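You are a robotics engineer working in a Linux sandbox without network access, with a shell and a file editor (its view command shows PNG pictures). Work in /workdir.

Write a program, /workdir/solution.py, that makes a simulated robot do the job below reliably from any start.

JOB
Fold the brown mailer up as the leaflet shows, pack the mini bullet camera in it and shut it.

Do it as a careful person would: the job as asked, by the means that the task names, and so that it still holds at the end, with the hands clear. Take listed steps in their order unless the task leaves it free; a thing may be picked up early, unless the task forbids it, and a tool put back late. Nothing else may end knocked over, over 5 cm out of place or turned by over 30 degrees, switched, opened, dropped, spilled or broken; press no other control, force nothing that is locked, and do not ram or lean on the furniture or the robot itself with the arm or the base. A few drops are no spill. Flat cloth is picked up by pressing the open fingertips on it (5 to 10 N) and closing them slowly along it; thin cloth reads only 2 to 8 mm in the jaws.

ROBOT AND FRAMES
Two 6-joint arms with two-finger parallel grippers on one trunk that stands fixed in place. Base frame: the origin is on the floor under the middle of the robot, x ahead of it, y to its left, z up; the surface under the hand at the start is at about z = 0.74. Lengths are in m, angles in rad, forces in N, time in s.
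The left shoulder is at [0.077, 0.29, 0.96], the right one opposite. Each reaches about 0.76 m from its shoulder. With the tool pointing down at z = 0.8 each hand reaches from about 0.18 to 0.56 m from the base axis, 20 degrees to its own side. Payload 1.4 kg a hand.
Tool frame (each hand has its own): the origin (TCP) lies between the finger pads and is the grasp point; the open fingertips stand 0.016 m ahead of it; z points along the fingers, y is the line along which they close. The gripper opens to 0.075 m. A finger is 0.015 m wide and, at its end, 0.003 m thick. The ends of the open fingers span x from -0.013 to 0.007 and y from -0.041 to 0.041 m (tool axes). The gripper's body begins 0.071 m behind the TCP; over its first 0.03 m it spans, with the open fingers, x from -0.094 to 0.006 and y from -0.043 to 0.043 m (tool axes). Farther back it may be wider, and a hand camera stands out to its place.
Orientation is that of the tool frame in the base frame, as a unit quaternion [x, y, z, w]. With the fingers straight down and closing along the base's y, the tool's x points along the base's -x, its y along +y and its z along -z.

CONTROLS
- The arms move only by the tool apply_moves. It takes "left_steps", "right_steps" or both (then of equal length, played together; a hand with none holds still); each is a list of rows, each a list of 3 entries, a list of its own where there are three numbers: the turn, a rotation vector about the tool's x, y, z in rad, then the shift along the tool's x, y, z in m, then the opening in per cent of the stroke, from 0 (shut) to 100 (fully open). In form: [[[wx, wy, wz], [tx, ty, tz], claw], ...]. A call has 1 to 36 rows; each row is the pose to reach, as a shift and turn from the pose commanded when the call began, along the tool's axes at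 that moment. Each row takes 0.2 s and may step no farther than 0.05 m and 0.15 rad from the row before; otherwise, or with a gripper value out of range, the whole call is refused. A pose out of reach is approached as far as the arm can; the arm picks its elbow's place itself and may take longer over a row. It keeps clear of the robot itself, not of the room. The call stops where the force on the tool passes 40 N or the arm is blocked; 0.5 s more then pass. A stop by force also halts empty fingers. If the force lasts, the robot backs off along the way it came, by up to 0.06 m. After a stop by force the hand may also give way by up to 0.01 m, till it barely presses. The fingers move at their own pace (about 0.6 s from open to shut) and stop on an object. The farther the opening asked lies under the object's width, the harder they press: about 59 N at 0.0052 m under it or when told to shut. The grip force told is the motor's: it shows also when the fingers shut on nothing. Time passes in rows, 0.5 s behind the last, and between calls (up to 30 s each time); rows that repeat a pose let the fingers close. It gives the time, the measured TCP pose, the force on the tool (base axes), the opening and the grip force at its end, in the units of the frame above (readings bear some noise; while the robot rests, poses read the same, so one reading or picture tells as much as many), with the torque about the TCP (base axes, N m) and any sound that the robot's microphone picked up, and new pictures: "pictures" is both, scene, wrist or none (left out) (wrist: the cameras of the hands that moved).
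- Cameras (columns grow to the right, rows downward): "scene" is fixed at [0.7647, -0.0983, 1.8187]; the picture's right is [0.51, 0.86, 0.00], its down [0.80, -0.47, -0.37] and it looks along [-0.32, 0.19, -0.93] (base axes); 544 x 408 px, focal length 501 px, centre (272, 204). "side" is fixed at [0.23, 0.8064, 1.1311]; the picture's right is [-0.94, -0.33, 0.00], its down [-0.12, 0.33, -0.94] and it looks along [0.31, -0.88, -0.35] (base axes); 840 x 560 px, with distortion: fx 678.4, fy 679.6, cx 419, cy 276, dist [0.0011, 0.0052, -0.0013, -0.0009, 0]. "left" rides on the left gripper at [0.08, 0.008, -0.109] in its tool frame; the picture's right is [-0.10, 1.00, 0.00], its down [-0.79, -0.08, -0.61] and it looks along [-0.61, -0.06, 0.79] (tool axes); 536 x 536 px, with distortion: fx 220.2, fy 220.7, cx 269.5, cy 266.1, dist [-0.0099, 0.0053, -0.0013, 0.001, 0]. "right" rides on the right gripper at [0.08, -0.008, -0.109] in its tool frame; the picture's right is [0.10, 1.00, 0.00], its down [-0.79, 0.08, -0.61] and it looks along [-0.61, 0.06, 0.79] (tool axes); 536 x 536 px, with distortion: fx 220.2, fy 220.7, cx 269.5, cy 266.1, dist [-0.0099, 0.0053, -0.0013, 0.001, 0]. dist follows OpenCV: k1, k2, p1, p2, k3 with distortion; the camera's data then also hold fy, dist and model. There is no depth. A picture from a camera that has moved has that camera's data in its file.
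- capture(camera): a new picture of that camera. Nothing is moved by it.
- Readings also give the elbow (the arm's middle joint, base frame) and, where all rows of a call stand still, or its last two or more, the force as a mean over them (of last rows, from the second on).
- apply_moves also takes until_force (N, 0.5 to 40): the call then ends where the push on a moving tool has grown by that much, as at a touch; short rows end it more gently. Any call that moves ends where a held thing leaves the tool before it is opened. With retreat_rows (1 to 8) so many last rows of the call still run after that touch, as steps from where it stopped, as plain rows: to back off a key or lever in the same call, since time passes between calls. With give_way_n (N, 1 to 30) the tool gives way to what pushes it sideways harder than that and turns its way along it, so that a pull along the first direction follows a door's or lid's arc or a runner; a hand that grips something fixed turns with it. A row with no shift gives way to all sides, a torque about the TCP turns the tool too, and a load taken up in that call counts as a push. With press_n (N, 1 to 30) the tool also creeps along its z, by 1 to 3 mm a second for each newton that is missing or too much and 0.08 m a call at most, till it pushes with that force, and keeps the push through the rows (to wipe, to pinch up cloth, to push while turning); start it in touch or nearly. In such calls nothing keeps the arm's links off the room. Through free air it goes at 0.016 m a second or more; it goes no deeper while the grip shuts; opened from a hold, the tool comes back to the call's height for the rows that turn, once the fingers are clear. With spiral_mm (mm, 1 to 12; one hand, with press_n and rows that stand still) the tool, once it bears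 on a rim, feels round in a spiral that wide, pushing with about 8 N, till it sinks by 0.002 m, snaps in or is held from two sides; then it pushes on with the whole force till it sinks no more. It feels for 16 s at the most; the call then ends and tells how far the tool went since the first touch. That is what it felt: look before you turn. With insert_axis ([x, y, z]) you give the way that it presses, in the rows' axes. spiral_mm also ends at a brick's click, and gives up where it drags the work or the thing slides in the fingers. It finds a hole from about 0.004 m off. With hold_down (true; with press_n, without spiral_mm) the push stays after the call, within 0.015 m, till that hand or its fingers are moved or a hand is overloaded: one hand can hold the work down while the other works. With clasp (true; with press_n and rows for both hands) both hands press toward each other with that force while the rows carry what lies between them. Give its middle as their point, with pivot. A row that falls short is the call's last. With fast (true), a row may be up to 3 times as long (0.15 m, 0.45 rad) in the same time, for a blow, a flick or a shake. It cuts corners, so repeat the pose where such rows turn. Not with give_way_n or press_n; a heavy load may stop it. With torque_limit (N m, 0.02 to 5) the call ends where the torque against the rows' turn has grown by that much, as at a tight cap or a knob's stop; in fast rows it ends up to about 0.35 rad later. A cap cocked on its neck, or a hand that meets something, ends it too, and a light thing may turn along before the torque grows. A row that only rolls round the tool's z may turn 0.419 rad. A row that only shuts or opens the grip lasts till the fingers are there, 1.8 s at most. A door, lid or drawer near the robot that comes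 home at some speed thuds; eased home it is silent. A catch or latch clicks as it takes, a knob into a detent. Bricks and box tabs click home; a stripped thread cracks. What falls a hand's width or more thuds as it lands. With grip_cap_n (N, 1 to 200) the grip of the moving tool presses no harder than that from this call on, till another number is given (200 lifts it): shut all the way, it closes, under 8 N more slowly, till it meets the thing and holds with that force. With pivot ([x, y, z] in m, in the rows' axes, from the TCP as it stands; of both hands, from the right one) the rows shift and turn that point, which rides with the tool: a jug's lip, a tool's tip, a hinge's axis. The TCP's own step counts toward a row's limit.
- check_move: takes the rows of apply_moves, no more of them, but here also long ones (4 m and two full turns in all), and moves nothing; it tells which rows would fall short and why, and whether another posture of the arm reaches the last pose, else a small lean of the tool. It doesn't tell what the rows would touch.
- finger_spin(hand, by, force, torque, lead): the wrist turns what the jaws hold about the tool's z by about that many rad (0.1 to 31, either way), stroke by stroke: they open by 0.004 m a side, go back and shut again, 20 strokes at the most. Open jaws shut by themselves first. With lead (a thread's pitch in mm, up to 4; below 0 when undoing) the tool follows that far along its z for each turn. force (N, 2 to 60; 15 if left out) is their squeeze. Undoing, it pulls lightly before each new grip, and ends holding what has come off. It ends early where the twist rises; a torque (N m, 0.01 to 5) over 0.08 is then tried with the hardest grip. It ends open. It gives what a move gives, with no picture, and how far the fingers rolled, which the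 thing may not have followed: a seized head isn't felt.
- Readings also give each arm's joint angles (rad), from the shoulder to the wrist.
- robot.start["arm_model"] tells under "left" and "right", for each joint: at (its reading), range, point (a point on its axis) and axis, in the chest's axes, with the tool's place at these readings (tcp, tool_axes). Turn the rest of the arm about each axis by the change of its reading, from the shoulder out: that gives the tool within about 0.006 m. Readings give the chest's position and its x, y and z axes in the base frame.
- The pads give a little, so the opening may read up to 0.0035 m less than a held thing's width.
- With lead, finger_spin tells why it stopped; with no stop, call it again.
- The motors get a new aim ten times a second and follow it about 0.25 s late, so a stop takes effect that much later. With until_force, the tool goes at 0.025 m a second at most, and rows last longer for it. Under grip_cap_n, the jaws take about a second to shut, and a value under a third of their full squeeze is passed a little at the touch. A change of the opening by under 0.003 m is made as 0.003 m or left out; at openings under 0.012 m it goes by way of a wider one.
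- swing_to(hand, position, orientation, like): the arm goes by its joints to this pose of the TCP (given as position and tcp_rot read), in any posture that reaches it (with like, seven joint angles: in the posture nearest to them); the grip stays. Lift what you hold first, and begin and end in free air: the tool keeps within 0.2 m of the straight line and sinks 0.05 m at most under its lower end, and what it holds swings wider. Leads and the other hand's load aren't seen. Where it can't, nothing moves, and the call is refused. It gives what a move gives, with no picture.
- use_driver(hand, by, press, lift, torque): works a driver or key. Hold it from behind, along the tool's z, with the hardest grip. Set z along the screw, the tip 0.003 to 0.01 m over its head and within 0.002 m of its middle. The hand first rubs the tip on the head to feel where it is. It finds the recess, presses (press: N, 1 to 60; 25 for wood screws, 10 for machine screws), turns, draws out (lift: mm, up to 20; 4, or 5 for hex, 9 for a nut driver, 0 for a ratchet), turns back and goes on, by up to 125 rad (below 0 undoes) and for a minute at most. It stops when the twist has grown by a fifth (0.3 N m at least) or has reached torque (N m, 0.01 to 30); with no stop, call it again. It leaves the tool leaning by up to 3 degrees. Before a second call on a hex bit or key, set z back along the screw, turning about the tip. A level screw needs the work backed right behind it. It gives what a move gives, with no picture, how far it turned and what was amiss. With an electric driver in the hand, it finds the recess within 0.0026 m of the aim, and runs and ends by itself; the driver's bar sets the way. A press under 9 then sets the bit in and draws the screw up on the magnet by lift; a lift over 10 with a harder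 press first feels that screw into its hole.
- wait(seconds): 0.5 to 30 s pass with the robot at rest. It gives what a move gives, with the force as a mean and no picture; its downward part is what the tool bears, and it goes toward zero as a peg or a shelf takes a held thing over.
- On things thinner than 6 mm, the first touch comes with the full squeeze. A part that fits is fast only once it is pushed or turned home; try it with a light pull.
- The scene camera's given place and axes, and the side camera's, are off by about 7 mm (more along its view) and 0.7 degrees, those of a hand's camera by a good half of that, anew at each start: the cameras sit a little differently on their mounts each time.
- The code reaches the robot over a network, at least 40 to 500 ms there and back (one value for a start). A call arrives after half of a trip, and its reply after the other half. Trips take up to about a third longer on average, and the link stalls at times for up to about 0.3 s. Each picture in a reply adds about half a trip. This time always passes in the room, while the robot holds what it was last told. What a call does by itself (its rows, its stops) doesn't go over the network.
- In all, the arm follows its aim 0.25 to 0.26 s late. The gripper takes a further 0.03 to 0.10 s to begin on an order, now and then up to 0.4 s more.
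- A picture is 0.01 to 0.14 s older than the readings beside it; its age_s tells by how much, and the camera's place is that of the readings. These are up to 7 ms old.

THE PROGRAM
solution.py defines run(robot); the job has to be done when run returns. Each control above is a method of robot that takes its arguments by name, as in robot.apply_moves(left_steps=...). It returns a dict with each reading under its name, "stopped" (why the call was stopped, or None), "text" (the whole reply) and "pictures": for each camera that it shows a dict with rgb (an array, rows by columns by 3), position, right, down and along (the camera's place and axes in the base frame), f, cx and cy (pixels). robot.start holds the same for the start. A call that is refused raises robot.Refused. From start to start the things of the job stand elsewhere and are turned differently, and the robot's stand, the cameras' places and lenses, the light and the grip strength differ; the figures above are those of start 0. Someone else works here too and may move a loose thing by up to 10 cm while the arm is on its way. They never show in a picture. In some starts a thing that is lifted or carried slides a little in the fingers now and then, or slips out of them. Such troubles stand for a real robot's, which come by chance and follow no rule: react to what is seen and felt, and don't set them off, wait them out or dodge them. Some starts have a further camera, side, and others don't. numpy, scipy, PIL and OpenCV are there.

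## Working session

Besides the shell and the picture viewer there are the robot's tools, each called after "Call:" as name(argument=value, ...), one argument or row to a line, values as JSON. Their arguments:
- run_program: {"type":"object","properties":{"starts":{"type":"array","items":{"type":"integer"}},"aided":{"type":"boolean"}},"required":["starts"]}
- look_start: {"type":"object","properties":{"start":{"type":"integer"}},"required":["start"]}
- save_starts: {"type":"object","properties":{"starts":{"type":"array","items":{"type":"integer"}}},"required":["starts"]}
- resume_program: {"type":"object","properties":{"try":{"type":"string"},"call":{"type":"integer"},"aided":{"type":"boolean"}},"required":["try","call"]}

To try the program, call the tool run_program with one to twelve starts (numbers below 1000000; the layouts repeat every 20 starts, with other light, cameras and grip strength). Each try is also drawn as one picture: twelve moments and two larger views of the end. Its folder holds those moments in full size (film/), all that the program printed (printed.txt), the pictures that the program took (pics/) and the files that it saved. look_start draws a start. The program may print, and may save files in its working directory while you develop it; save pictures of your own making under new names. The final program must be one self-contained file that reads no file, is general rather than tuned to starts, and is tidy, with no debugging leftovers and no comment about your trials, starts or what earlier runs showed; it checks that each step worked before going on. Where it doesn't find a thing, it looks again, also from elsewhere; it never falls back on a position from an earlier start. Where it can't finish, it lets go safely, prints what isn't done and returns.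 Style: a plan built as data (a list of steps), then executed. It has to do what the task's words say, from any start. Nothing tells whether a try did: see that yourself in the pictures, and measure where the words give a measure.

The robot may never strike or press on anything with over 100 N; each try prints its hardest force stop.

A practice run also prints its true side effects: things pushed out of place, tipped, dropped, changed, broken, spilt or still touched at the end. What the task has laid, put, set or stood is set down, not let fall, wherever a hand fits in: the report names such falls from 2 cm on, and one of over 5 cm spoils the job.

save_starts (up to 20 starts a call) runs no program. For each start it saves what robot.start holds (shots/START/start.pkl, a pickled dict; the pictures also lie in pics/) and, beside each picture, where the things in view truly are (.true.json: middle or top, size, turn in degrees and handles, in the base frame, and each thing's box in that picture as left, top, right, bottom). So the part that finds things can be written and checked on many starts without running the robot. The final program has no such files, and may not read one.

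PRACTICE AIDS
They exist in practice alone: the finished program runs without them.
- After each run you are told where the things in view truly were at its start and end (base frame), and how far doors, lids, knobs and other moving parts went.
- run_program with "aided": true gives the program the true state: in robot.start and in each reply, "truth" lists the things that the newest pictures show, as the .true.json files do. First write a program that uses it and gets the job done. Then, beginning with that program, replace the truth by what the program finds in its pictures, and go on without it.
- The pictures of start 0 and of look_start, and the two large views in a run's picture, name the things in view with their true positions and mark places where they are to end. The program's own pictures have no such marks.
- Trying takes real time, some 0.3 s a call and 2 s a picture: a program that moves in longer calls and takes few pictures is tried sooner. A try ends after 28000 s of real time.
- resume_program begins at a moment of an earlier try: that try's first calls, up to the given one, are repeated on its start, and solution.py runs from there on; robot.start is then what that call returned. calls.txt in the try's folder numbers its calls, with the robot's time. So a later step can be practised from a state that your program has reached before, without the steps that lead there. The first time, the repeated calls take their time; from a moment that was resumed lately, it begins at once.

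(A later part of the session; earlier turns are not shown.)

```bash
cd /workdir && cat src/e_job.py
```

```text
# ---------------------------------------------------------------- the job

RAISING, RAISED, BENCH = np.array([(350, 80, 42), (355, 30, 0), (425, 20, -2)], float)     # x, y, heading
ANYWHERE, NEAR, CLOSE_BY = np.inf, (40, 45, 20), (25, 25, 7)     # how far from the bench the mailer may be
LOCKED = {'front wall': 89, 'back wall': 89.5, '{} front ear': 90, '{} back ear': 90, '{} outer wall': 90, '{} wall top': 86, '{} inner wall': 94}
ASIDE = shift(420, -420, TABLE_Z)


def hovering(x, y, z):
    return Aim(shift(x, y, z) @ DOWN, STROKE)


class Job:
    def __init__(self, robot):
        self.arms = Arms(robot)
        self.eyes = Eyes(self.arms)
        self.item = None            # the bullet camera's frame, where it was last seen
        self.taken = None           # while it is carried: the ways that put it back
        self.holding = None         # the hand that holds the mailer, and the function that lays out its ways
        self.held = {}              # those ways
        self.choice = {}            # what was chosen for the ways that were laid out last
        self.resting = set()
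        self.clicks = dict.fromkeys(SIDES, 0)
        self.seated = {side: [] for side in SIDES}      # where each side has been pressed home
        self.pressed = 0            # how often the lid has been

    @property
    def mailer(self):
        return self.eyes.belief.mailer

    def angle(self, name):
        return self.eyes.belief[name][0]

    def is_at(self, station, within):
        return np.all(np.abs(self.eyes.belief['mailer'] - station) < within)

    # ---- looking and getting there

    def look(self, *outcomes, slid=4.0, hands=SIDES):
        self.eyes.look([*self.eyes.fixed, *hands], slid, outcomes or [{}])

    def correct(self, side):
        self.arms.correct(side, np.radians(self.eyes.belief[f'{side} joints']))

    def travel(self, side, goal, load=0.0):
        other = OTHER[side]
        self.resting.discard(side)
        self.correct(side)
        self.arms.travel(side, goal, Obstacles(FURNITURE + self.mailer.blocks(), balls(other, self.arms.arm[other].aim, True), load))

    def rest(self, side):
        if side not in self.resting:
            self.travel(side, hovering(360, 310 * SIDES[side], 920))
            self.resting.add(side)

    def approach(self, side, make, see=None, **choices):
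        """Goes above a place of work, looks from there, and lays out the hand's ways from what it sees."""
        for _ in range(4):
            self.choice = easiest(side, partial(make, self.mailer), **choices)
            self.travel(side, *make(self.mailer, **self.choice)['above'])
            (see or partial(self.look, slid=1.5, hands=[side]))()
            self.correct(side)
            ways = make(self.mailer, **self.choice)
            if gap(self.arms.tool(side), ways['above'][0].tool)[0] < 20:
                self.arms.move(side, ways['above'], rest=0)
                return ways
        raise Trouble('things keep moving')

    def grasp(self, side, ways, force=200):
        self.arms.move(side, ways['reach'], pace=12)
        self.arms.move(side, ways['shut'], pace=100, rest=3, grip=force)

    def prepare(self, side, make):
        """Has the hand that does no work hold the mailer in the given way, or else rest."""
        if self.holding != (side, make):
            self.let_go()
            self.rest(OTHER[side] if make else side)
            if make:
                self.hold(side, make)

    def hold(self, side, make):
        self.held = self.approach(side, partial(make, side=side))
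        self.holding = side, make
        if 'land' in self.held:
            self.arms.press(side, *self.held['land'])
        else:
            self.grasp(side, self.held)
            self.arms.move(side, self.held['rise'])
        self.look({'back wall': 86} if make is upright_ways else {}, hands=[OTHER[side]])

    def let_go(self):
        if self.holding:
            side = self.holding[0]
            self.rest(OTHER[side])
            self.arms.move(side, self.held.get('open', []) + self.held['leave'], pace=25)
            if self.holding[1] is upright_ways and not any(self.clicks.values()):
                self.eyes.expect('back wall', 68, 6)
            self.holding = None

    def back_off(self):
        """Sets down what is carried and frees both hands, the one that holds the mailer last."""
        if self.taken:
            with suppress(Trouble):
                self.travel('right', *self.taken['lifted'], load=ITEM[1] / 2)
            self.put_item(self.taken)
        for side in sorted(SIDES, key=lambda side: bool(self.holding) and side == self.holding[0]):
            if self.holding and side == self.holding[0]:
                with suppress(Trouble):
                    self.let_go()
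            if side not in self.resting:
                self.arms.withdraw(side)
                with suppress(Trouble):
                    self.rest(side)
        self.holding = None

    def recover(self):
        """Frees the hands and looks anew, if need be from other places."""
        self.back_off()
        for side, y in ((None, 0), ('left', 130), ('right', -110), ('left', 30)):
            with suppress(Trouble):
                if side:
                    self.rest(OTHER[side])
                    self.travel(side, hovering(320, y, 990))
                return self.look(slid=10)
        raise Trouble('the mailer is not found')

    # ---- the bullet camera

    def survey(self, _):
        for side in ('right', 'left'):
            self.arms.travel(side, hovering(340, 340 * SIDES[side], 950), Obstacles(FURNITURE))
        self.eyes.find_blank('scene', 240, 60)
        x, y, _ = self.eyes.belief['mailer']
        x, y = np.clip(x + 10, 320, 390), np.clip(y + 70, 180, 310)
        for side, across in (('left', y), ('right', y - 310)):
            self.travel(side, hovering(x, across, 950))
            self.eyes.find_blank(side, 60, 10)
        if 'side' in self.eyes.fixed:
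            try:
                self.eyes.find_blank('side', 40, 5)
            except Trouble:
                self.eyes.fixed.remove('side')
        self.find_item()

    def find_item(self):
        for y in (None, -200, -400, -30):
            if y:
                self.rest('left')
                self.travel('right', hovering(390, y, 950))
            self.eyes.take(['scene', 'right'])
            frame = self.eyes.item((440, -200), 330, 0.72)
            if frame is not None:
                self.item = frame
                return
        raise Trouble('the bullet camera is not seen')

    def see_item(self):
        self.eyes.take(['right'])
        frame = self.eyes.item(self.item[:2, 3], 42, 0.33)
        if frame is None:
            return self.find_item()
        self.item = frame @ turn(z=180 * round((heading(self.item) - heading(frame)) / 180))

    def take_item(self, side, **choices):
        """Lifts the camera a little; tells the hand's attitude to it."""
        def make(_, half, **attitude):
            return item_ways(self.item @ turn(z=half), **attitude)

        ways = self.approach(side, make, self.see_item, half=(0, 180), **choices)
        self.grasp(side, ways, 30)
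        self.taken = ways
        self.arms.move(side, ways['lifted'])
        return {name: self.choice[name] for name in choices}

    def put_item(self, ways):
        """Takes the camera to a place and sets it down, unless it has slipped out on the way."""
        self.arms.move('right', ways['lifted'], pace=30)
        if self.arms.width('right') > 30:
            self.arms.move('right', [ways['shut'][0].moved(z=-1)], pace=10)
            self.arms.move('right', ways['reach'], rest=3)
        self.taken = None
        self.arms.move('right', ways['above'])

    def set_aside(self, side):
        attitude = self.take_item(side, tilt=(0, 15, 30, -15, -30), flip=(1, -1), lean=(0, -10, 10))
        here = self.arms.arm[side].aim

        def make(half):
            ways = item_ways(ASIDE @ turn(z=half), **attitude)
            return {**ways, 'lifted': [here.toward(ways['lifted'][0], part) for part in np.linspace(0.1, 1, 10)]}

        self.put_item(make(**easiest(side, make, half=(0, 180, 25, -25, 155, -155))))
        self.item = ASIDE
        self.see_item()

    def pack(self, side):
        def inside():
            return self.mailer.frame @ shift(2, 0, CARD) @ turn(z=-8)

        attitude = self.take_item(side, tilt=(25,), flip=(1,), lean=(-10,))
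        beside = item_ways(shift(y=-180) @ inside(), **attitude)['lifted'][0]
        self.arms.move(side, [beside], pace=30, rest=0)
        self.travel(side, *item_ways(inside(), lift=85, **attitude)['lifted'], load=ITEM[1] / 2)
        self.look(hands=[side])
        self.correct(side)
        self.item = inside()
        self.put_item(item_ways(self.item, opening=56, lift=85, **attitude))
        self.see_item()
        self.look()

    def is_aside(self):
        return self.item[1, 3] < -350

    def is_packed(self):
        inside = inverse(self.mailer.frame) @ self.item
        return abs(inside[0, 3]) < 20 and abs(inside[1, 3]) < 28

    # ---- the folds

    def pinch_up(self, side, name, along, lean, flips, squeeze):
        arms = self.arms
        ways = self.approach(side, partial(pinch_ways, name=name, along=along), lean=(lean, lean - 6, lean - 12), tilt=(0, -10, 10, -20, 20), flip=flips)
        higher = arms.press(side, *ways['land'])
        ways = {key: [replace(goal, tool=shift(z=higher) @ goal.tool) for goal in way] for key, way in ways.items()}
        with suppress(Trouble):     # a finger that slips off the edge may stop the arm
            arms.move(side, ways['shut'], pace=100, rest=3, grip=squeeze)
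            if arms.width(side) > 30:
                arms.move(side, ways['roll'])
                arms.move(side, ways['unroll'], pace=30)
        arms.move(side, ways['leave'], pace=30)
        self.look({name: max(self.angle(name), 20)}, slid=8)

    def drag(self, side):
        ways = self.approach(side, partial(drag_ways, station=RAISING), high=(45, 20), angle=(50, 60, 70, 80), tilt=(0, -10, 10, -15, 20))
        self.grasp(side, ways)
        for part in ('carry', 'ease', 'open', 'leave'):
            self.arms.move(side, ways[part], rest=2)
        x, y, _ = place(ways['ease'][0].tool, TIP) - place(turn(z=RAISING[2]), (78, 100, 0))
        self.eyes.expect('mailer', (x, y, RAISING[2]), 10)
        self.look({'left back ear': 50}, slid=12)

    def raise_back(self, side):
        arms, other = self.arms, OTHER[side]
        ways = self.approach(side, partial(raise_ways, station=RAISED, final=BENCH + (10, -2, 5), angle=70, tilt=42, flip=-1))
        self.grasp(side, ways)
        arms.move(side, ways['slide'])
        self.eyes.expect('mailer', RAISED, 8)
        self.look({'back wall': 30, 'left back ear': 70}, slid=10, hands=[other])
        floor = self.approach(other, partial(floor_ways, side=other, u=-28, v=-10, tilt=25, lean=-10, press=20))
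        arms.press(other, *floor['land'])
        arms.move(side, ways['rise'])
        arms.move(other, [floor['leave'][0].moved(*away) for away in ((0, 0, 0), (-30, -40, 70), (-50, -150, 120))])
        arms.move(side, ways['over'])
        arms.settle(side, 16, 2)
        arms.move(side, ways['ease'])
        arms.move(side, ways['open'], rest=3)
        arms.move(side, ways['leave'])
        self.eyes.expect('mailer', BENCH, 10)
        self.look({'back wall': 66, 'left back ear': 18}, slid=12)

    def raise_front(self, side, most, force):
        arms = self.arms
        ways = self.approach(side, partial(front_wall_ways, most=most))
        arms.follow(side, ways['reach'], 2)
        arms.move(side, ways['lift'], pace=10)
        if arms.miss(side) > 20:
            raise Trouble('the finger is caught')
        arms.move(side, ways['sweep'])
        arms.follow(side, ways['flatten'], force)
        arms.settle(side, force, 2)
        arms.move(side, ways['leave'], pace=25)
        self.look({'front wall': 87, 'left front ear': -15, 'right front ear': -15})

    def sweep(self, side, make, bent, most=12.0):
        ways = self.approach(side, partial(make, side=side))
        self.arms.move(side, ways['reach'], pace=12)
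        self.arms.move(side, ways['sweep'], pace=12 if 'squeeze' in ways else 20)
        if most:
            self.arms.settle(side, most)
        if 'squeeze' in ways:
            self.arms.move(side, ways['squeeze'], pace=12, rest=2, grip=200)
        self.arms.move(side, ways['leave'], pace=25)
        self.look(bent)

    def nudge(self, side, angle):
        beyond = angle + (angle - self.angle('front wall')) / 2
        self.sweep(side, partial(nudge_ways, angle=beyond), {'front wall': angle}, most=0)

    def roll(self, side):
        arms, other, names = self.arms, OTHER[side], [f'{side} {name}' for name in SIDE_CREASES]
        ways = self.approach(side, partial(roll_ways, side=side))
        rest, clicks = {name: self.angle(name) for name in names}, arms.clicks
        flat = rest[names[0]] < 24
        if flat:
            arms.move(other, self.held['tip'], pace=10)
        arms.move(side, ways['reach'], pace=15)
        if flat:
            arms.move(other, self.held['level'], pace=10)
            self.look(dict(zip(names, (11, 6, 6))), hands=[side])
            if self.angle(names[0]) < 5 or not 80 < self.angle('back wall') < 93:
                raise Trouble('the mailer has slipped')
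            self.correct(side)
            ways = roll_ways(self.mailer.folded(rest), side)
        arms.move(side, ways['sweep'], pace=10, grip=200)
        if arms.miss(side) < 18:
            arms.move(side, ways['squeeze'], pace=10)
            arms.move(side, ways['work in'], pace=10)
        arms.move(side, ways['open'], rest=2)
        arms.move(side, ways['leave'])
        self.clicks[side] += arms.clicks - clicks
        self.look(*(dict(zip(names, angles)) for angles in ((90, 78, 102), (55, 47, 67))))

    def seat(self, side):
        arms, clicks = self.arms, self.arms.clicks
        u = (0, 22, -22)[len(self.seated[side]) % 3]
        ways = self.approach(side, partial(seat_ways, side=side, press=8, u=u))
        higher = arms.press(side, *ways['land'])
        for press in (18, 26, 34):
            goal = seat_ways(self.mailer, side, press, u)['land'][0]
            arms.move(side, [replace(goal, tool=shift(z=higher) @ goal.tool)], rest=2)
            if press > 20 and self.clicks[side] + arms.clicks - clicks >= 2:
                break
        arms.move(side, ways['leave'])
        self.seated[side].append(u)
        self.clicks[side] += arms.clicks - clicks
        if self.clicks[side] >= 2:
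            for name, angle in LOCKED.items():
                self.eyes.belief.lock(name.format(side), angle)
        self.look(*({f'{side} {name}': angle for name, angle in zip(SIDE_CREASES, angles)} for angles in ((90, 84, 96), (55, 47, 67))))

    def set_straight(self, within):
        """Slides the mailer back to where both hands reach all of it."""
        for _ in range(2):
            if self.is_at(BENCH, within):
                return
            self.prepare('right', None)
            ways = self.approach('left', partial(carry_ways, station=BENCH), grip=handles(self.mailer))
            self.grasp('left', ways)
            self.arms.move('left', ways['carry'])
            self.arms.settle('left', 4)
            self.arms.move('left', ways['open'], rest=3)
            self.arms.move('left', ways['leave'])
            self.eyes.expect('mailer', BENCH, 8)
            self.look(slid=10)

    def twist(self, side, grip, least, most, lid):
        ways = self.approach(side, partial(twist_ways, grip=grip, least=least, most=most, lid=lid))
        self.grasp(side, ways)
        for part in ('bend', 'ease', 'open', 'leave'):
            self.arms.move(side, ways[part], rest=2)
        self.look({grip.panel: set_by(most), 'lid': -3})

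    def close(self, side):
        arms, other = self.arms, OTHER[side]
        ways = self.approach(side, close_ways, along=(28, 45), tilt=(40, 50, 30))
        choice, rest, self.pressed = self.choice, {name: self.angle(name) for name in ('lid', 'tuck flap')}, 0
        arms.move(side, ways['reach'], pace=12)
        for part, keys in CLOSE.items():
            lid, tuck = max(keys[-1][0], rest['lid']), keys[-1][1]
            arms.follow(side, ways[part], 6)
            self.look({'lid': lid, 'tuck flap': tuck}, {'lid': lid + 10, 'tuck flap': 80})
            if self.angle('lid') < lid - 14 or self.angle('tuck flap') < 96:
                raise Trouble('the tuck flap has got away')
            if not self.holding:
                self.hold(other, rim_ways)
            self.correct(side)
            ways = close_ways(self.mailer.folded(rest), **choice)
        arms.move(side, ways['press'], pace=10)
        arms.move(side, ways['leave'], pace=10)
        self.eyes.expect('lid', 85, 5)
        self.let_go()
        self.rest(other)
        self.look({'lid': 86, 'tuck flap': 92}, {'lid': 50, 'tuck flap': 60})

    def press_lid(self, side):
        ways = self.approach(side, partial(lid_ways, press=13 + 6 * self.pressed))
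        self.arms.move(side, ways['reach'], pace=8, rest=3)
        self.arms.move(side, ways['leave'])
        self.rest(side)
        self.pressed += 1
        self.look({'lid': 90})


# ---------------------------------------------------------------- the plan

@dataclass
class Step:
    goal: str
    hand: str
    act: callable
    done: callable
    hold: callable = None   # how the other hand holds the mailer meanwhile
    within: tuple = CLOSE_BY
    back: int = 0           # how many steps to go back when it fails
    tries: int = 3
    needed: bool = True


def bent(name, least, most=180):
    return lambda job: least < job.angle(name) < most


def ear_step(side, wall):
    name = f'{side} {wall} ear'
    most, leaning = {'front': (148, 78), 'back': (160, 54)}[wall]
    make = partial(ear_ways, wall=wall, most=most)
    return Step(f'fold the {name} in', side, partial(Job.sweep, make=make, bent={name: 82, f'{wall} wall': leaning}), bent(name, 70),
                floor_ways, tries=4)


def side_steps(side, hold):
    return [Step(f'roll the {side} side over its ears', side, Job.roll,
                 lambda job: job.clicks[side] or job.angle(f'{side} outer wall') > 82, hold, back=int(hold is upright_ways), tries=5),
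            Step(f'click the {side} tabs into their slots', side, Job.seat,
                 lambda job: job.seated[side] and job.clicks[side] >= 2, None if hold is upright_ways else hold, NEAR, back=1)]


def wing_steps(side):
    name, s = f'{side} lid wing', SIDES[side]
    twist = partial(Job.twist, grip=Grip(side, name, 22, -12 * s, 32 * s, -s), least=20, most=95, lid=0)
    return [Step(f'bend the {name}', side, twist, bent(name, 33), steady_ways),
            Step(f'crease the {name} square', side, partial(Job.sweep, make=wing_ways, bent={name: 87}, most=0), bent(name, 76), steady_ways, back=1)]


PLAN = [
    Step('find the blank and the bullet camera', 'left', Job.survey, lambda job: job.item is not None, within=ANYWHERE),
    Step('set the bullet camera aside', 'right', Job.set_aside, Job.is_aside, within=ANYWHERE, tries=5),
    Step('lift the left back ear', 'left', partial(Job.pinch_up, name='left back ear', along=6, lean=42, flips=(-1, 1), squeeze=9),
         bent('left back ear', 19), within=ANYWHERE, tries=8),
    Step('draw the blank within reach of both hands', 'left', Job.drag,
         lambda job: job.is_at(RAISING, (55, 35, 10)) and job.angle('left back ear') > 32, within=ANYWHERE, back=1, tries=4),
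    Step('raise the back wall', 'left', Job.raise_back, bent('back wall', 48), within=ANYWHERE, back=2),
    Step('lift the front wall', 'left', partial(Job.pinch_up, name='front wall', along=-40, lean=33, flips=(1,), squeeze=11),
         bent('front wall', 14), within=NEAR, tries=10),
    Step('raise the front wall', 'left', partial(Job.raise_front, most=157, force=24), bent('front wall', 74), middle_ways, NEAR, back=1, tries=4),
    Step('crease the front wall further', 'left', partial(Job.raise_front, most=162, force=28), bent('front wall', 86), middle_ways, NEAR,
         tries=2, needed=False),
    Step('lean the front wall out, clear of its ears', 'left', partial(Job.nudge, angle=78), bent('front wall', 0, 85), floor_ways, tries=2, needed=False),
    ear_step('left', 'front'),
    ear_step('left', 'back'),
    ear_step('right', 'front'),
    ear_step('right', 'back'),
    Step('set the front wall upright', 'right', partial(Job.nudge, angle=88.5), bent('front wall', 85.5, 90.5), floor_ways, needed=False),
    *side_steps('left', upright_ways),
    *side_steps('right', steady_ways),
    Step('pack the bullet camera', 'right', Job.pack, Job.is_packed, tries=5),
    Step('bend the tuck flap', 'left', partial(Job.twist, grip=Grip('left', 'tuck flap', 28, 40, -50), least=0, most=110, lid=-30),
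         bent('tuck flap', 40), steady_ways),
    *wing_steps('left'),
    *wing_steps('right'),
    Step('lower the lid with its flaps inside', 'left', Job.close, lambda job: job.angle('lid') > 64 and job.angle('tuck flap') > 70, within=ANYWHERE, tries=5),
    Step('press the lid home', 'left', Job.press_lid, lambda job: job.pressed and job.angle('lid') > 86, within=ANYWHERE, back=1),
]


def execute(job, plan):
    """Does each step that is not done yet. Returns the steps that are left."""
    tried, number = [0] * len(plan), 0
    with suppress(Trouble, job.arms.robot.Refused):
        while number < len(plan):
            step = plan[number]
            spent = tried[number] == step.tries
            if step.done(job) or spent and not step.needed:
                number += 1
                continue
            if spent:
                break
            tried[number] += 1
            try:
                job.set_straight(step.within)
                job.prepare(OTHER[step.hand], step.hold)
                step.act(job, step.hand)
            except (Trouble, job.arms.robot.Refused) as trouble:
                print(f'{step.goal}: {trouble}')
                job.recover()
            if not step.done(job):
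                number -= step.back
    return plan[number:]


def run(robot):
    job = Job(robot)
    left = execute(job, PLAN)
    with suppress(Trouble, robot.Refused):
        job.back_off()
    for step in left:
        print('not done:', step.goal)
```

```bash
cd /workdir && cat src/d_steps.py
```

```text
# ---------------------------------------------------------------- the hands' ways

FINGER = 3.0        # the thickness of a fingertip
SIDE_CREASES = ('outer wall', 'wall top', 'inner wall')
FREE_AHEAD = 550.0  # the leaflet stands beyond this
BLADE = np.vstack([np.linspace((tip, y, 16), (root, 2 * y, -71), 40) for tip, root in [(5, 6), (-9, -60)] for y in (-FINGER, FINGER)])


def stance(lean=0.0, tilt=0.0, roll=90.0, azimuth=0.0):
    """The hand leans toward the azimuth and tilts to the right of it; with a roll of +-90 its jaws close along the azimuth."""
    return turn(z=azimuth) @ turn(y=lean) @ turn(x=tilt) @ turn(z=roll)


def steps_between(first, last, step):
    return np.linspace(first, last, int(np.ceil(abs(last - first) / step)) + 1)


def pinch_ways(mailer, name, along, flip, lean, tilt, dip=4.0, press=31.0):
    """Bends a flap up with one hand: one fingertip stands behind the crease, the other takes the edge, and the hand rolls."""
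    crease, length, angle = mailer.crease(name), PANELS[name].length, mailer.angles[name]
    inset = min(STROKE - 7 - length * cos(angle), 28)
    level = -dip if length * sin(angle) < 6 else 2

    def pinch(roll, width, push=0.0, lift=0.0):
        return aim(crease, (-inset, along, CARD / 2 + lift), stance(-roll, tilt, 90 * flip), width, flip, (0, 0, -push))

    depth = length * sin(angle - max(level, -2)) - inset * sin(level)
    rolling = []
    for roll in steps_between(level, lean, 0.6):
        slope = np.degrees(np.arcsin(min((depth + inset * sin(roll)) / length, 0.8)))
        rolling.append(pinch(roll, length * cos(slope) + inset * cos(roll), press - max(roll, 0) / 8).opened(0))
    return {'above': [pinch(level, STROKE, lift=20 + length * sin(angle))],
            'land': [pinch(level, STROKE, press)],
            'shut': rolling[:1], 'roll': rolling[1:], 'unroll': [pinch(lean / 2, STROKE, 14)],
            'leave': [pinch(0, STROKE, 4), pinch(0, STROKE, lift=length + 10)]}


@dataclass
class Grip:
    """How a hand holds a panel by its edge: where its fingertips are, and how it is tilted in the panel's plane."""
    side: str
    panel: str
    out: float
    along: float = 0.0
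    tilt: float = 0.0
    flip: int = 1

    def on(self, mailer, width=0.0, press=0.0, moment=np.zeros(3)):
        face = mailer.face(self.panel)
        return aim(face, (self.out, self.along, 0), stance(90, self.tilt, 90 * self.flip), width,
                   force=face[2, :3] * -press, moment=moment @ face[:3, :3])


def bearing(state, name, out, along, attitude, push=0.0, width=0.0, finger=0):
    """A finger bears on a flap's outer face, its tip behind the point (out, along); `attitude` is in the mailer's frame."""
    face = state.face(name)
    point = place(inverse(state.frame) @ face, (out, along, 0))
    tool = aim(state.frame, point, attitude, width, finger).tool
    blade = BLADE * (1, 0.5 if finger else 1, 1) + (0, finger * (width + FINGER) / 2, 0)
    own, (low, high) = place(inverse(face) @ tool, blade), PANELS[name].bounds
    over = np.all((own[:, :2] > low) & (own[:, :2] < high), axis=1)
    tool = shift(*-face[:3, 2] * (own[over, 2].max() + CARD / 2)) @ tool
    tool = shift(z=max(0, TABLE_Z + 4 - place(tool, blade)[:, 2].min())) @ tool
    force = face[:3, 2] * push
    return Aim(tool, width, force, np.cross(tool[:3, :3] @ (TIP + (0, finger * width / 2, 0)), force))


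def floor_ways(mailer, side, u=15.0, v=45.0, tilt=30.0, lean=0.0, press=25.0):
    """The shut fingers press the floor down, from the hand's own side."""
    s = SIDES[side]

    def at(push=0.0):
        return aim(mailer.frame, (u, s * v, CARD), stance(lean, -s * tilt, -90 * s), force=(0, 0, -push))

    return {'above': [at().moved(z=70).drawn_back(20)], 'land': [at(press)], 'leave': [at(), at().moved(z=70).drawn_back(30)]}


def middle_ways(mailer, side):
    return floor_ways(mailer, side, 14, 8, 34, press=28)


def raise_ways(mailer, station, final, angle, tilt, flip):
    """Raises the back wall by its left ear: the mailer slides to its station, then the ear straightens as the wall comes over."""
    name = 'left back ear'
    grip = Grip('left', name, 27, -4, tilt, flip)

    def at(wall, part=1.0):
        state = mailer.toward(station, part).folded({'back wall': wall, name: np.interp(wall, (36, 92), (angle, 0))})
        return grip.on(state, press=wall / 15, moment=-state.crease('back wall')[:3, 1] * 1.5 * mailer.spring('back wall', wall))

    sliding = [at(np.interp(part, (0, 1), (mailer.angles['back wall'], 36)), part) for part in np.linspace(0, 1, 7)]
    upright = mailer.toward(station, 1).folded({'back wall': 77, name: 16})
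    easing = [grip.on(upright.folded({'back wall': wall, name: (118 - wall) / 3}), press=wall / 30) for wall in (118, 104, 90, 78)]
    easing += [grip.on(upright.toward(final, part)) for part in (0.5, 1)]
    reach, opened = Aim(sliding[0].tool, 64), Aim(easing[-1].tool, 30)
    return {'above': [reach.moved(z=50)], 'reach': [reach], 'shut': sliding[:1], 'slide': sliding[1:],
            'rise': [at(wall) for wall in steps_between(42, 104, 6)], 'over': [at(wall) for wall in steps_between(110, 130, 7)],
            'ease': easing, 'open': [opened], 'leave': [opened.drawn_back(45), opened.drawn_back(45).moved(-90, 50, 15)]}


def front_wall_ways(mailer, most, along=42, tilt=37):
    """One finger scoops the lifted front wall up and over, and presses it down so far that it stays upright."""
    name = 'front wall'

    def at(angle, push=1.0):
        lean, width, out = (np.interp(angle, (30, 70, 130), keys) for keys in ((-29, -12, -5), (46, 36, 26), (50, 46, 47)))
        force = push * max(mailer.spring(name, angle), 0) / 34
        return bearing(mailer.folded({name: angle}), name, out, -along, stance(lean, -tilt, -90), force, width, -1)

    outward, rest = mailer.crease(name)[:3, 0], mailer.angles[name]
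    first, last = at(rest, 0).moved(*18 * outward), at(88, 0).moved(*10 * outward)
    return {'above': [first.moved(z=40)], 'reach': [first], 'lift': [at(angle) for angle in steps_between(rest, max(rest, 60), 4)],
            'sweep': [at(angle) for angle in steps_between(max(rest, 60), 112, 6)],
            'flatten': [at(angle) for angle in steps_between(124, most, 8)],
            'leave': [at(angle, 0) for angle in (130, 115, 100)] + [last, last.moved(z=45)]}


def nudge_ways(mailer, side, angle):
    """Pushes the front wall to an angle near its own, from the inside or from the outside."""
    s = SIDES[side]
    inward = 1 if angle > mailer.angles['front wall'] else -1

    def at(wall, clear=0.0):
        face = mailer.folded({'front wall': wall}).face('front wall')
        u, _, z = place(inverse(mailer.frame) @ face, (52, 0, 0))
        return aim(mailer.frame, (u - inward * (6 + clear), s * 45, z - 10), stance(-8, -s * 22, -90 * s))

    first = at(mailer.angles['front wall'], 14)
    return {'above': [first.moved(z=45)], 'reach': [first], 'sweep': [at(angle).pushing(mailer.frame[:3, 0] * 3 * inward)],
            'leave': [first, first.moved(z=45)]}


EAR = {  # at three angles of the ear: the hand's lean, tilt and roll, how far the wall gives, and the height of the push
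    'back': [(-12, -28, -28), (42, 36, 5), (0, 0, 0), (74, 74, 56), (26, 23, 22)],
    'front': [(-12, -5, 0), (30, 34, 30), (90, 90, 90), (87, 87, 72), (18, 18, 22)]}


def ear_ways(mailer, side, wall, most):
    """Sweeps an ear round to the inner face of its wall, pushing low so that the wall gives little."""
    name, s, back = f'{side} {wall} ear', SIDES[side], 1 if wall == 'back' else -1
    rest = mailer.angles[name]

    def at(angle, push=True):
        lean, tilt, roll, upright, height = (np.interp(angle, (0, 60, 150), keys) for keys in EAR[wall])
        upright, height = (np.interp(angle - rest, (0, 20), pair) for pair in ((mailer.angles[f'{wall} wall'], upright), (height + 5 + 5 * back, height)))
        state = mailer.folded({name: angle, f'{wall} wall': upright})
        return bearing(state, name, 36, s * back * (29.5 - height), stance(lean, -s * tilt, -s * roll), push * max(mailer.spring(name, angle), 0) / 28)

    first, last = at(rest), at(75, False)
    behind = first.moved(*-15 * mailer.face(name)[:3, 2])
    clear = last.moved(*mailer.frame[:3, 1] * s * 12)
    return {'above': [behind.drawn_back(70)], 'reach': [behind, first],
            'sweep': [at(angle) for angle in steps_between(rest, most, 10)[1:]],
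            'leave': [at(angle, False) for angle in (135, 115, 95)] + [clear, clear.drawn_back(60)]}


def tipped(mailer, side, angle):
    """The mailer, tipped about the edge of its floor on that side."""
    s = SIDES[side]
    return Mailer(mailer.frame @ shift(y=s * 93) @ turn(x=-s * angle) @ shift(y=-s * 93), mailer.angles)


def upright_ways(mailer, side, press=20.0):
    """Takes a folded back ear and presses it down, which holds the mailer and keeps its back wall nearly upright."""
    name, s = f'{side} back ear', SIDES[side]
    grip = Grip(side, name, 28, -s * 2, s * 48, -s)
    reach = grip.on(mailer, 36)
    walls = steps_between(mailer.angles['back wall'], 91, 8)
    states = [mailer.folded({'back wall': wall, name: ear}) for wall, ear in zip(walls, np.linspace(mailer.angles[name], 86, len(walls)))]
    rising = [grip.on(state, press=push) for state, push in zip(states, np.linspace(3, press, len(walls)))]
    eased = states[-1].folded({'back wall': 86.5})
    lever = place(mailer.frame, (50, s * 45, 0)) - place(grip.on(eased).tool, TIP)
    spread = grip.on(eased, press=14, moment=np.cross(lever, (0, 0, -14)))
    opened = grip.on(eased, 30)
    return {'above': [reach.drawn_back(45)], 'reach': [reach], 'shut': rising[:1], 'rise': rising[1:] + [spread],
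            'tip': [grip.on(tipped(eased, side, 9), press=6)], 'level': [spread], 'open': [opened.opened(0), opened], 'leave': [opened.drawn_back(60)]}


def steady_ways(mailer, side, press=10.0, u=-18.0, lean=-43.0, z=26.0):
    """Takes the mailer by a finished side."""
    s = SIDES[side]

    def at(state, width=0.0, push=0.0):
        return aim(state.frame, (u, s * 90, z), stance(lean, 0, 0), width, force=(0, 0, -push))

    reach = at(mailer, 40)
    above = reach.drawn_back(30).moved(z=35)
    return {'above': [above], 'reach': [reach], 'shut': [at(mailer)], 'rise': [at(mailer, push=press)],
            'tip': [at(tipped(mailer, side, 9), push=press / 2)], 'level': [at(mailer, push=press)],
            'open': [at(mailer), reach], 'leave': [above]}


def roll_ways(mailer, side, u=-8.0):
    """Lifts a side by its inner wall and rolls it over the ears; the jaws open round it on the way and squeeze it.

    With the jaws just snug, the hand then wipes down along the side, which drops the tabs into their slots.
    A side that is curled already is pushed up by its outer wall.
    """
    s = SIDES[side]
    names = [f'{side} {part}' for part in SIDE_CREASES]
    rest = np.array([mailer.angles[name] for name in names])

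    def at(angles, out, lean, tilt, width, push, finger=-1):
        state = mailer.folded(dict(zip(names, np.maximum(angles, rest))))
        return bearing(state, names[1 - finger], out, -s * u, stance(-lean, -s * tilt, 0), push, width, s * finger)

    path = [at(key[:3], *key[3:]) for key in ROLL if key[0] > min(rest[0], 85) - 12]
    if rest[1:].sum() > 45:
        path = [at((wall, 0, 0), 46, 32, 42, 36, 2, 1) for wall in steps_between(rest[0], 92, 10)]
        path += [at((92, 0, 0), 46, 32, tilt, width, 2, 1) for tilt, width in ((30, 48), (18, 56))]
        path += [at(key[:3], *key[3:]) for key in ROLL[11:]]
    before = path[0].moved(*s * 40 * mailer.frame[:3, 1])
    low = Aim(path[-1].tool, 7).moved(z=2)
    return {'above': [before.moved(z=40)], 'reach': [before, path[0]], 'sweep': path[1:-1],
            'squeeze': [low.opened(width) for width in (18, 13, 7) for _ in range(3)],
            'work in': [low.moved(z=z).opened(width) for snug in (11.6, 10.8, 10)
                        for z, width in [(2, 15)] * 3 + [(2, snug)] * 3 + [(-0.5, snug)] + [(-3, snug)] * 4],
            'open': [low.opened(34)], 'leave': [low.opened(34).drawn_back(70)]}


ROLL = [  # the three creases; where the finger bears; lean, tilt, opening; push
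    (12, 6, 6, 35, 5, 42, 0, 0), (24, 7, 7, 34, 8, 42, 0, 1), (36, 7, 6, 32, 11, 42, 0, 1), (48, 6, 5, 30, 14, 40, 0, 1),
    (60, 6, 5, 28, 18, 37, 0, 1), (72, 6, 4, 25, 22, 33, 0, 1), (84, 6, 4, 22, 26, 28, 0, 2), (92, 12, 7, 20, 30, 22, 10, 3),
    (92, 30, 10, 20, 32, 16, 30, 3), (92, 48, 10, 20, 32, 13, 44, 3), (92, 64, 10, 20, 32, 12, 50, 4), (91, 82, 12, 21, 32, 11, 54, 4),
    (91, 96, 14, 23, 32, 10, 54, 5), (90, 94, 30, 34, 32, 8, 50, 2), (90, 92, 42, 45, 32, 6, 44, 2), (90, 92, 58, 49, 32, 3, 34, 2),
    (90, 90, 70, 51, 32, 1, 26, 2), (90, 90, 84, 50, 32, 0, 14, 0)]


def seat_ways(mailer, side, press, u=0.0):
    """Presses on a rolled side's inner edge, which drives its tabs into the floor's slots."""
    goal = aim(mailer.frame, (u, SIDES[side] * 85, 63), stance(-22, -5 * SIDES[side], -90 * SIDES[side]), force=(0, 0, -press))
    return {'above': [goal.moved(z=30)], 'land': [goal], 'leave': [goal.moved(), goal.moved(z=30).drawn_back(20)]}


def item_ways(frame, tilt, flip, lean, opening=70.0, lift=25.0):
    """Takes or leaves the camera, which lies along the frame's y; the hand tilts along it."""
    def at(width, up=0.0):
        attitude = stance(lean, tilt, 90 * flip)
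        return aim(frame, place(attitude, (0, 0, -12)) + (0, 0, ITEM[2] / 2 + up), attitude, width)

    return {'above': [at(opening, 150)], 'reach': [at(opening)], 'shut': [at(0)], 'lifted': [at(0, lift)]}


def twist_ways(mailer, grip, least, most, lid):
    """Takes a flap of the lid by its edge and twists it forward, while the lid is drawn back to an angle."""
    name = grip.panel

    def at(angle, lean, width=0.0, bend=True):
        state = mailer.folded({name: angle, 'lid': lean})
        return grip.on(state, width, moment=-state.crease(name)[:3, 1] * mailer.spring(name, angle) * bend)

    angles = steps_between(max(mailer.angles[name], least), most, 8)
    lids = np.linspace(mailer.angles['lid'], lid, len(angles))
    reach, last = at(angles[0], lids[0], 44 + least, False), at(set_by(most), lid / 4, 40, False)
    return {'above': [reach.drawn_back(50)], 'reach': [reach], 'shut': [at(angles[0], lids[0])],
            'bend': [at(*pair) for pair in zip(angles, lids)], 'ease': [last.opened(0)], 'open': [last], 'leave': [last.drawn_back(45)]}


def wing_ways(mailer, side, height=47.0):
    """Sweeps a half-bent wing round with one finger while the other opens behind the lid, and squeezes it flat."""
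    name, s = f'{side} lid wing', SIDES[side]
    rest, lid = mailer.angles[name], mailer.angles['back wall'] + mailer.angles['lid'] - 90

    def at(angle, width=None, push=True):
        width = width or np.interp(angle, (40, 80, 110, 130, 150, 166), (20, 60, 60, 46, 28, 11))
        attitude = stance(-lid, -s * 67, -90 * s, s * np.interp(angle, (50, 115), (20, 0)))
        return bearing(mailer.folded({name: angle}), name, 33, s * (50 - height), attitude, push * max(mailer.spring(name, angle), 0) / 33, width, -s)

    first, last = at(rest), at(105, 56, False)
    behind = first.moved(*-16 * mailer.face(name)[:3, 2])
    outward = s * 50 * mailer.frame[:3, 1]
    return {'above': [behind.moved(*outward)], 'reach': [behind, first], 'sweep': [at(angle) for angle in steps_between(rest, 135, 10)[1:]],
            'squeeze': [at(angle, push=False) for angle in (150, 166)], 'leave': [at(135, 44, False), last, last.moved(*outward)]}


def rim_ways(mailer, side, press=20.0, u=6.0, tilt=24.0, lean=-9.0):
    """Holds the mailer down by the top of a side wall, beside the lid's wing."""
    s = SIDES[side]
    goal = aim(mailer.frame, (u, s * 91, 62), stance(lean, -s * tilt, 0), 7, force=(0, -s * press / 8, -press))
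    beside = goal.moved(*s * 25 * mailer.frame[:3, 1] + (0, 0, 22))
    return {'above': [beside], 'land': [goal], 'leave': [goal.moved(), beside]}


CLOSE = {  # the lid's and the tuck flap's angles; how far below the ridge the two fingers bear
    'bend': [(6, 62, 42, 16), (12, 76, 42, 18), (16, 90, 42, 22), (19, 104, 41, 28), (21, 118, 40, 34), (22, 128, 39, 38), (22, 137, 38, 38)],
    'lower': [(30, 136, 37, 37), (38, 135, 36, 36), (47, 134, 35, 36), (55, 133, 34, 38), (63, 130, 32, 41), (71, 122, 29, 43)]}


def lid_at(mailer, angle, tuck):
    return mailer.folded({'lid': angle + 90 - mailer.angles['back wall'], 'tuck flap': tuck})


def outside_of(mailer, name, out, along):
    """A point on a panel's outer face, in the mailer's frame."""
    return place(inverse(mailer.frame) @ mailer.face(name), (out, along, -CARD / 2))


def close_ways(mailer, along, tilt):
    """The jaws pinch the ridge between lid and tuck flap and take it down till the flap is inside; the far finger presses the lid home."""
    rest = mailer.angles['back wall'] + mailer.angles['lid'] - 90, mailer.angles['tuck flap']

    def pinch(lid, tuck, near, far):
        lid, tuck = np.maximum((lid, tuck), rest)
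        state, tilted = lid_at(mailer, lid, tuck), tilt * np.interp(lid + tuck, (70, 170), (1, 0))
        near, far = outside_of(state, 'tuck flap', near, along), outside_of(state, 'lid', PANELS['lid'].length - far, along)
        du, _, dz = far - near
        spare = np.interp(tuck, (90, 114), (8, 0))
        push = np.interp(tuck - rest[1], (0, 50), (0, 2.5)) * np.array([sin(lid), 0, -cos(lid)])
        return aim(mailer.frame, near + (0, 0, 7 * sin(tilted)), stance(-max(atan(dz, du), 0), -tilted, -90), np.hypot(du, dz) + spare, -1, push)

    def press(lid, lean, width, push=3.0):
        return aim(mailer.frame, outside_of(lid_at(mailer, lid, 90), 'lid', 64, along), stance(lean, 0, -90), width, 1, (0, 0, -push))

    first = pinch(*rest, 42, 12).moved(*-6 * mailer.face('tuck flap')[:3, 2])
    return {'above': [first.moved(z=18)], 'reach': [first], **{part: [pinch(*key) for key in keys] for part, keys in CLOSE.items()},
            'press': [press(75, -12, 44), press(78, -3, 70), press(90, -3, 70), press(90, -3, 70, 8)],
            'leave': [press(90, -3, 70, 0), press(90, -3, 70).moved(z=50)]}


def lid_ways(mailer, press):
    """Presses a lid home whose flaps are inside."""
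    goal = aim(mailer.frame, (-32, 10, 61), stance(-5, -10, -90), force=(0, 0, -press))
    return {'above': [goal.moved(z=55)], 'reach': [goal.moved(z=3), goal], 'leave': [goal.moved(), goal.moved(z=55)]}


def carry_states(mailer, station, limit=np.inf):
    """The mailer on its way to another place, never farther out than `limit`."""
    distance, angle = gap(mailer.frame, mailer.toward(station, 1).frame)
    states = [mailer.toward(station, part) for part in steps_between(0, 1, 1 / max(distance / 30, angle / 8, 1))]
    return [Mailer(shift(x=min(0, limit - state.corners()[:, 0].max())) @ state.frame, state.angles) for state in states]


HANDLES = [Grip('left', name, 27, along, tilt, flip) for name, along, tilts, flip in [
    ('left outer wall', 18, (-43, -55), -1), ('front wall', 0, (10, -10, 25), 1), ('left back ear', 0, (42, 55, 65, 30), -1)] for tilt in tilts]


def handles(mailer):
    """The grips that the mailer can be slid by, the firmest first."""
    rolled, raised = mailer.angles['left outer wall'] > 80, mailer.angles['front wall'] > 50
    return [grip for grip in HANDLES if {'left outer wall': rolled, 'front wall': raised}.get(grip.panel, not rolled)]


def carry_ways(mailer, station, grip):
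    """Slides the mailer to a station."""
    states = carry_states(mailer, station)
    reach, opened = grip.on(mailer, 36), grip.on(states[-1], 30)
    return {'above': [reach.drawn_back(60)], 'reach': [reach], 'shut': [grip.on(mailer)],
            'carry': [grip.on(state, press=2) for state in states], 'open': [opened], 'leave': [opened.drawn_back(60)]}


def drag_ways(mailer, station, angle, tilt, high):
    """Takes the lifted left back ear and draws the blank to a station by it, which bends the ear upright."""
    name = 'left back ear'
    grip = Grip('left', name, (4 + 20 * cos(angle)) / sin(angle), 6, tilt, -1)
    taken = mailer.folded({name: max(angle, mailer.angles[name])})
    reach, outward = grip.on(taken, 40), taken.crease(name)[:3, 0] * 35
    states = carry_states(taken, station, max(mailer.corners()[:, 0].max(), FREE_AHEAD))
    bends = np.linspace(taken.angles[name], 98, len(states))
    eased = grip.on(states[-1].folded({name: 62}))
    return {'above': [reach.moved(*outward + (0, 0, high))], 'reach': [reach.moved(*outward), reach], 'shut': [grip.on(taken, press=1)],
            'carry': [grip.on(state.folded({name: bend}), press=1) for state, bend in zip(states, bends)],
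            'ease': [eased], 'open': [eased.opened(18)], 'leave': [eased.opened(18).drawn_back(70)]}
```

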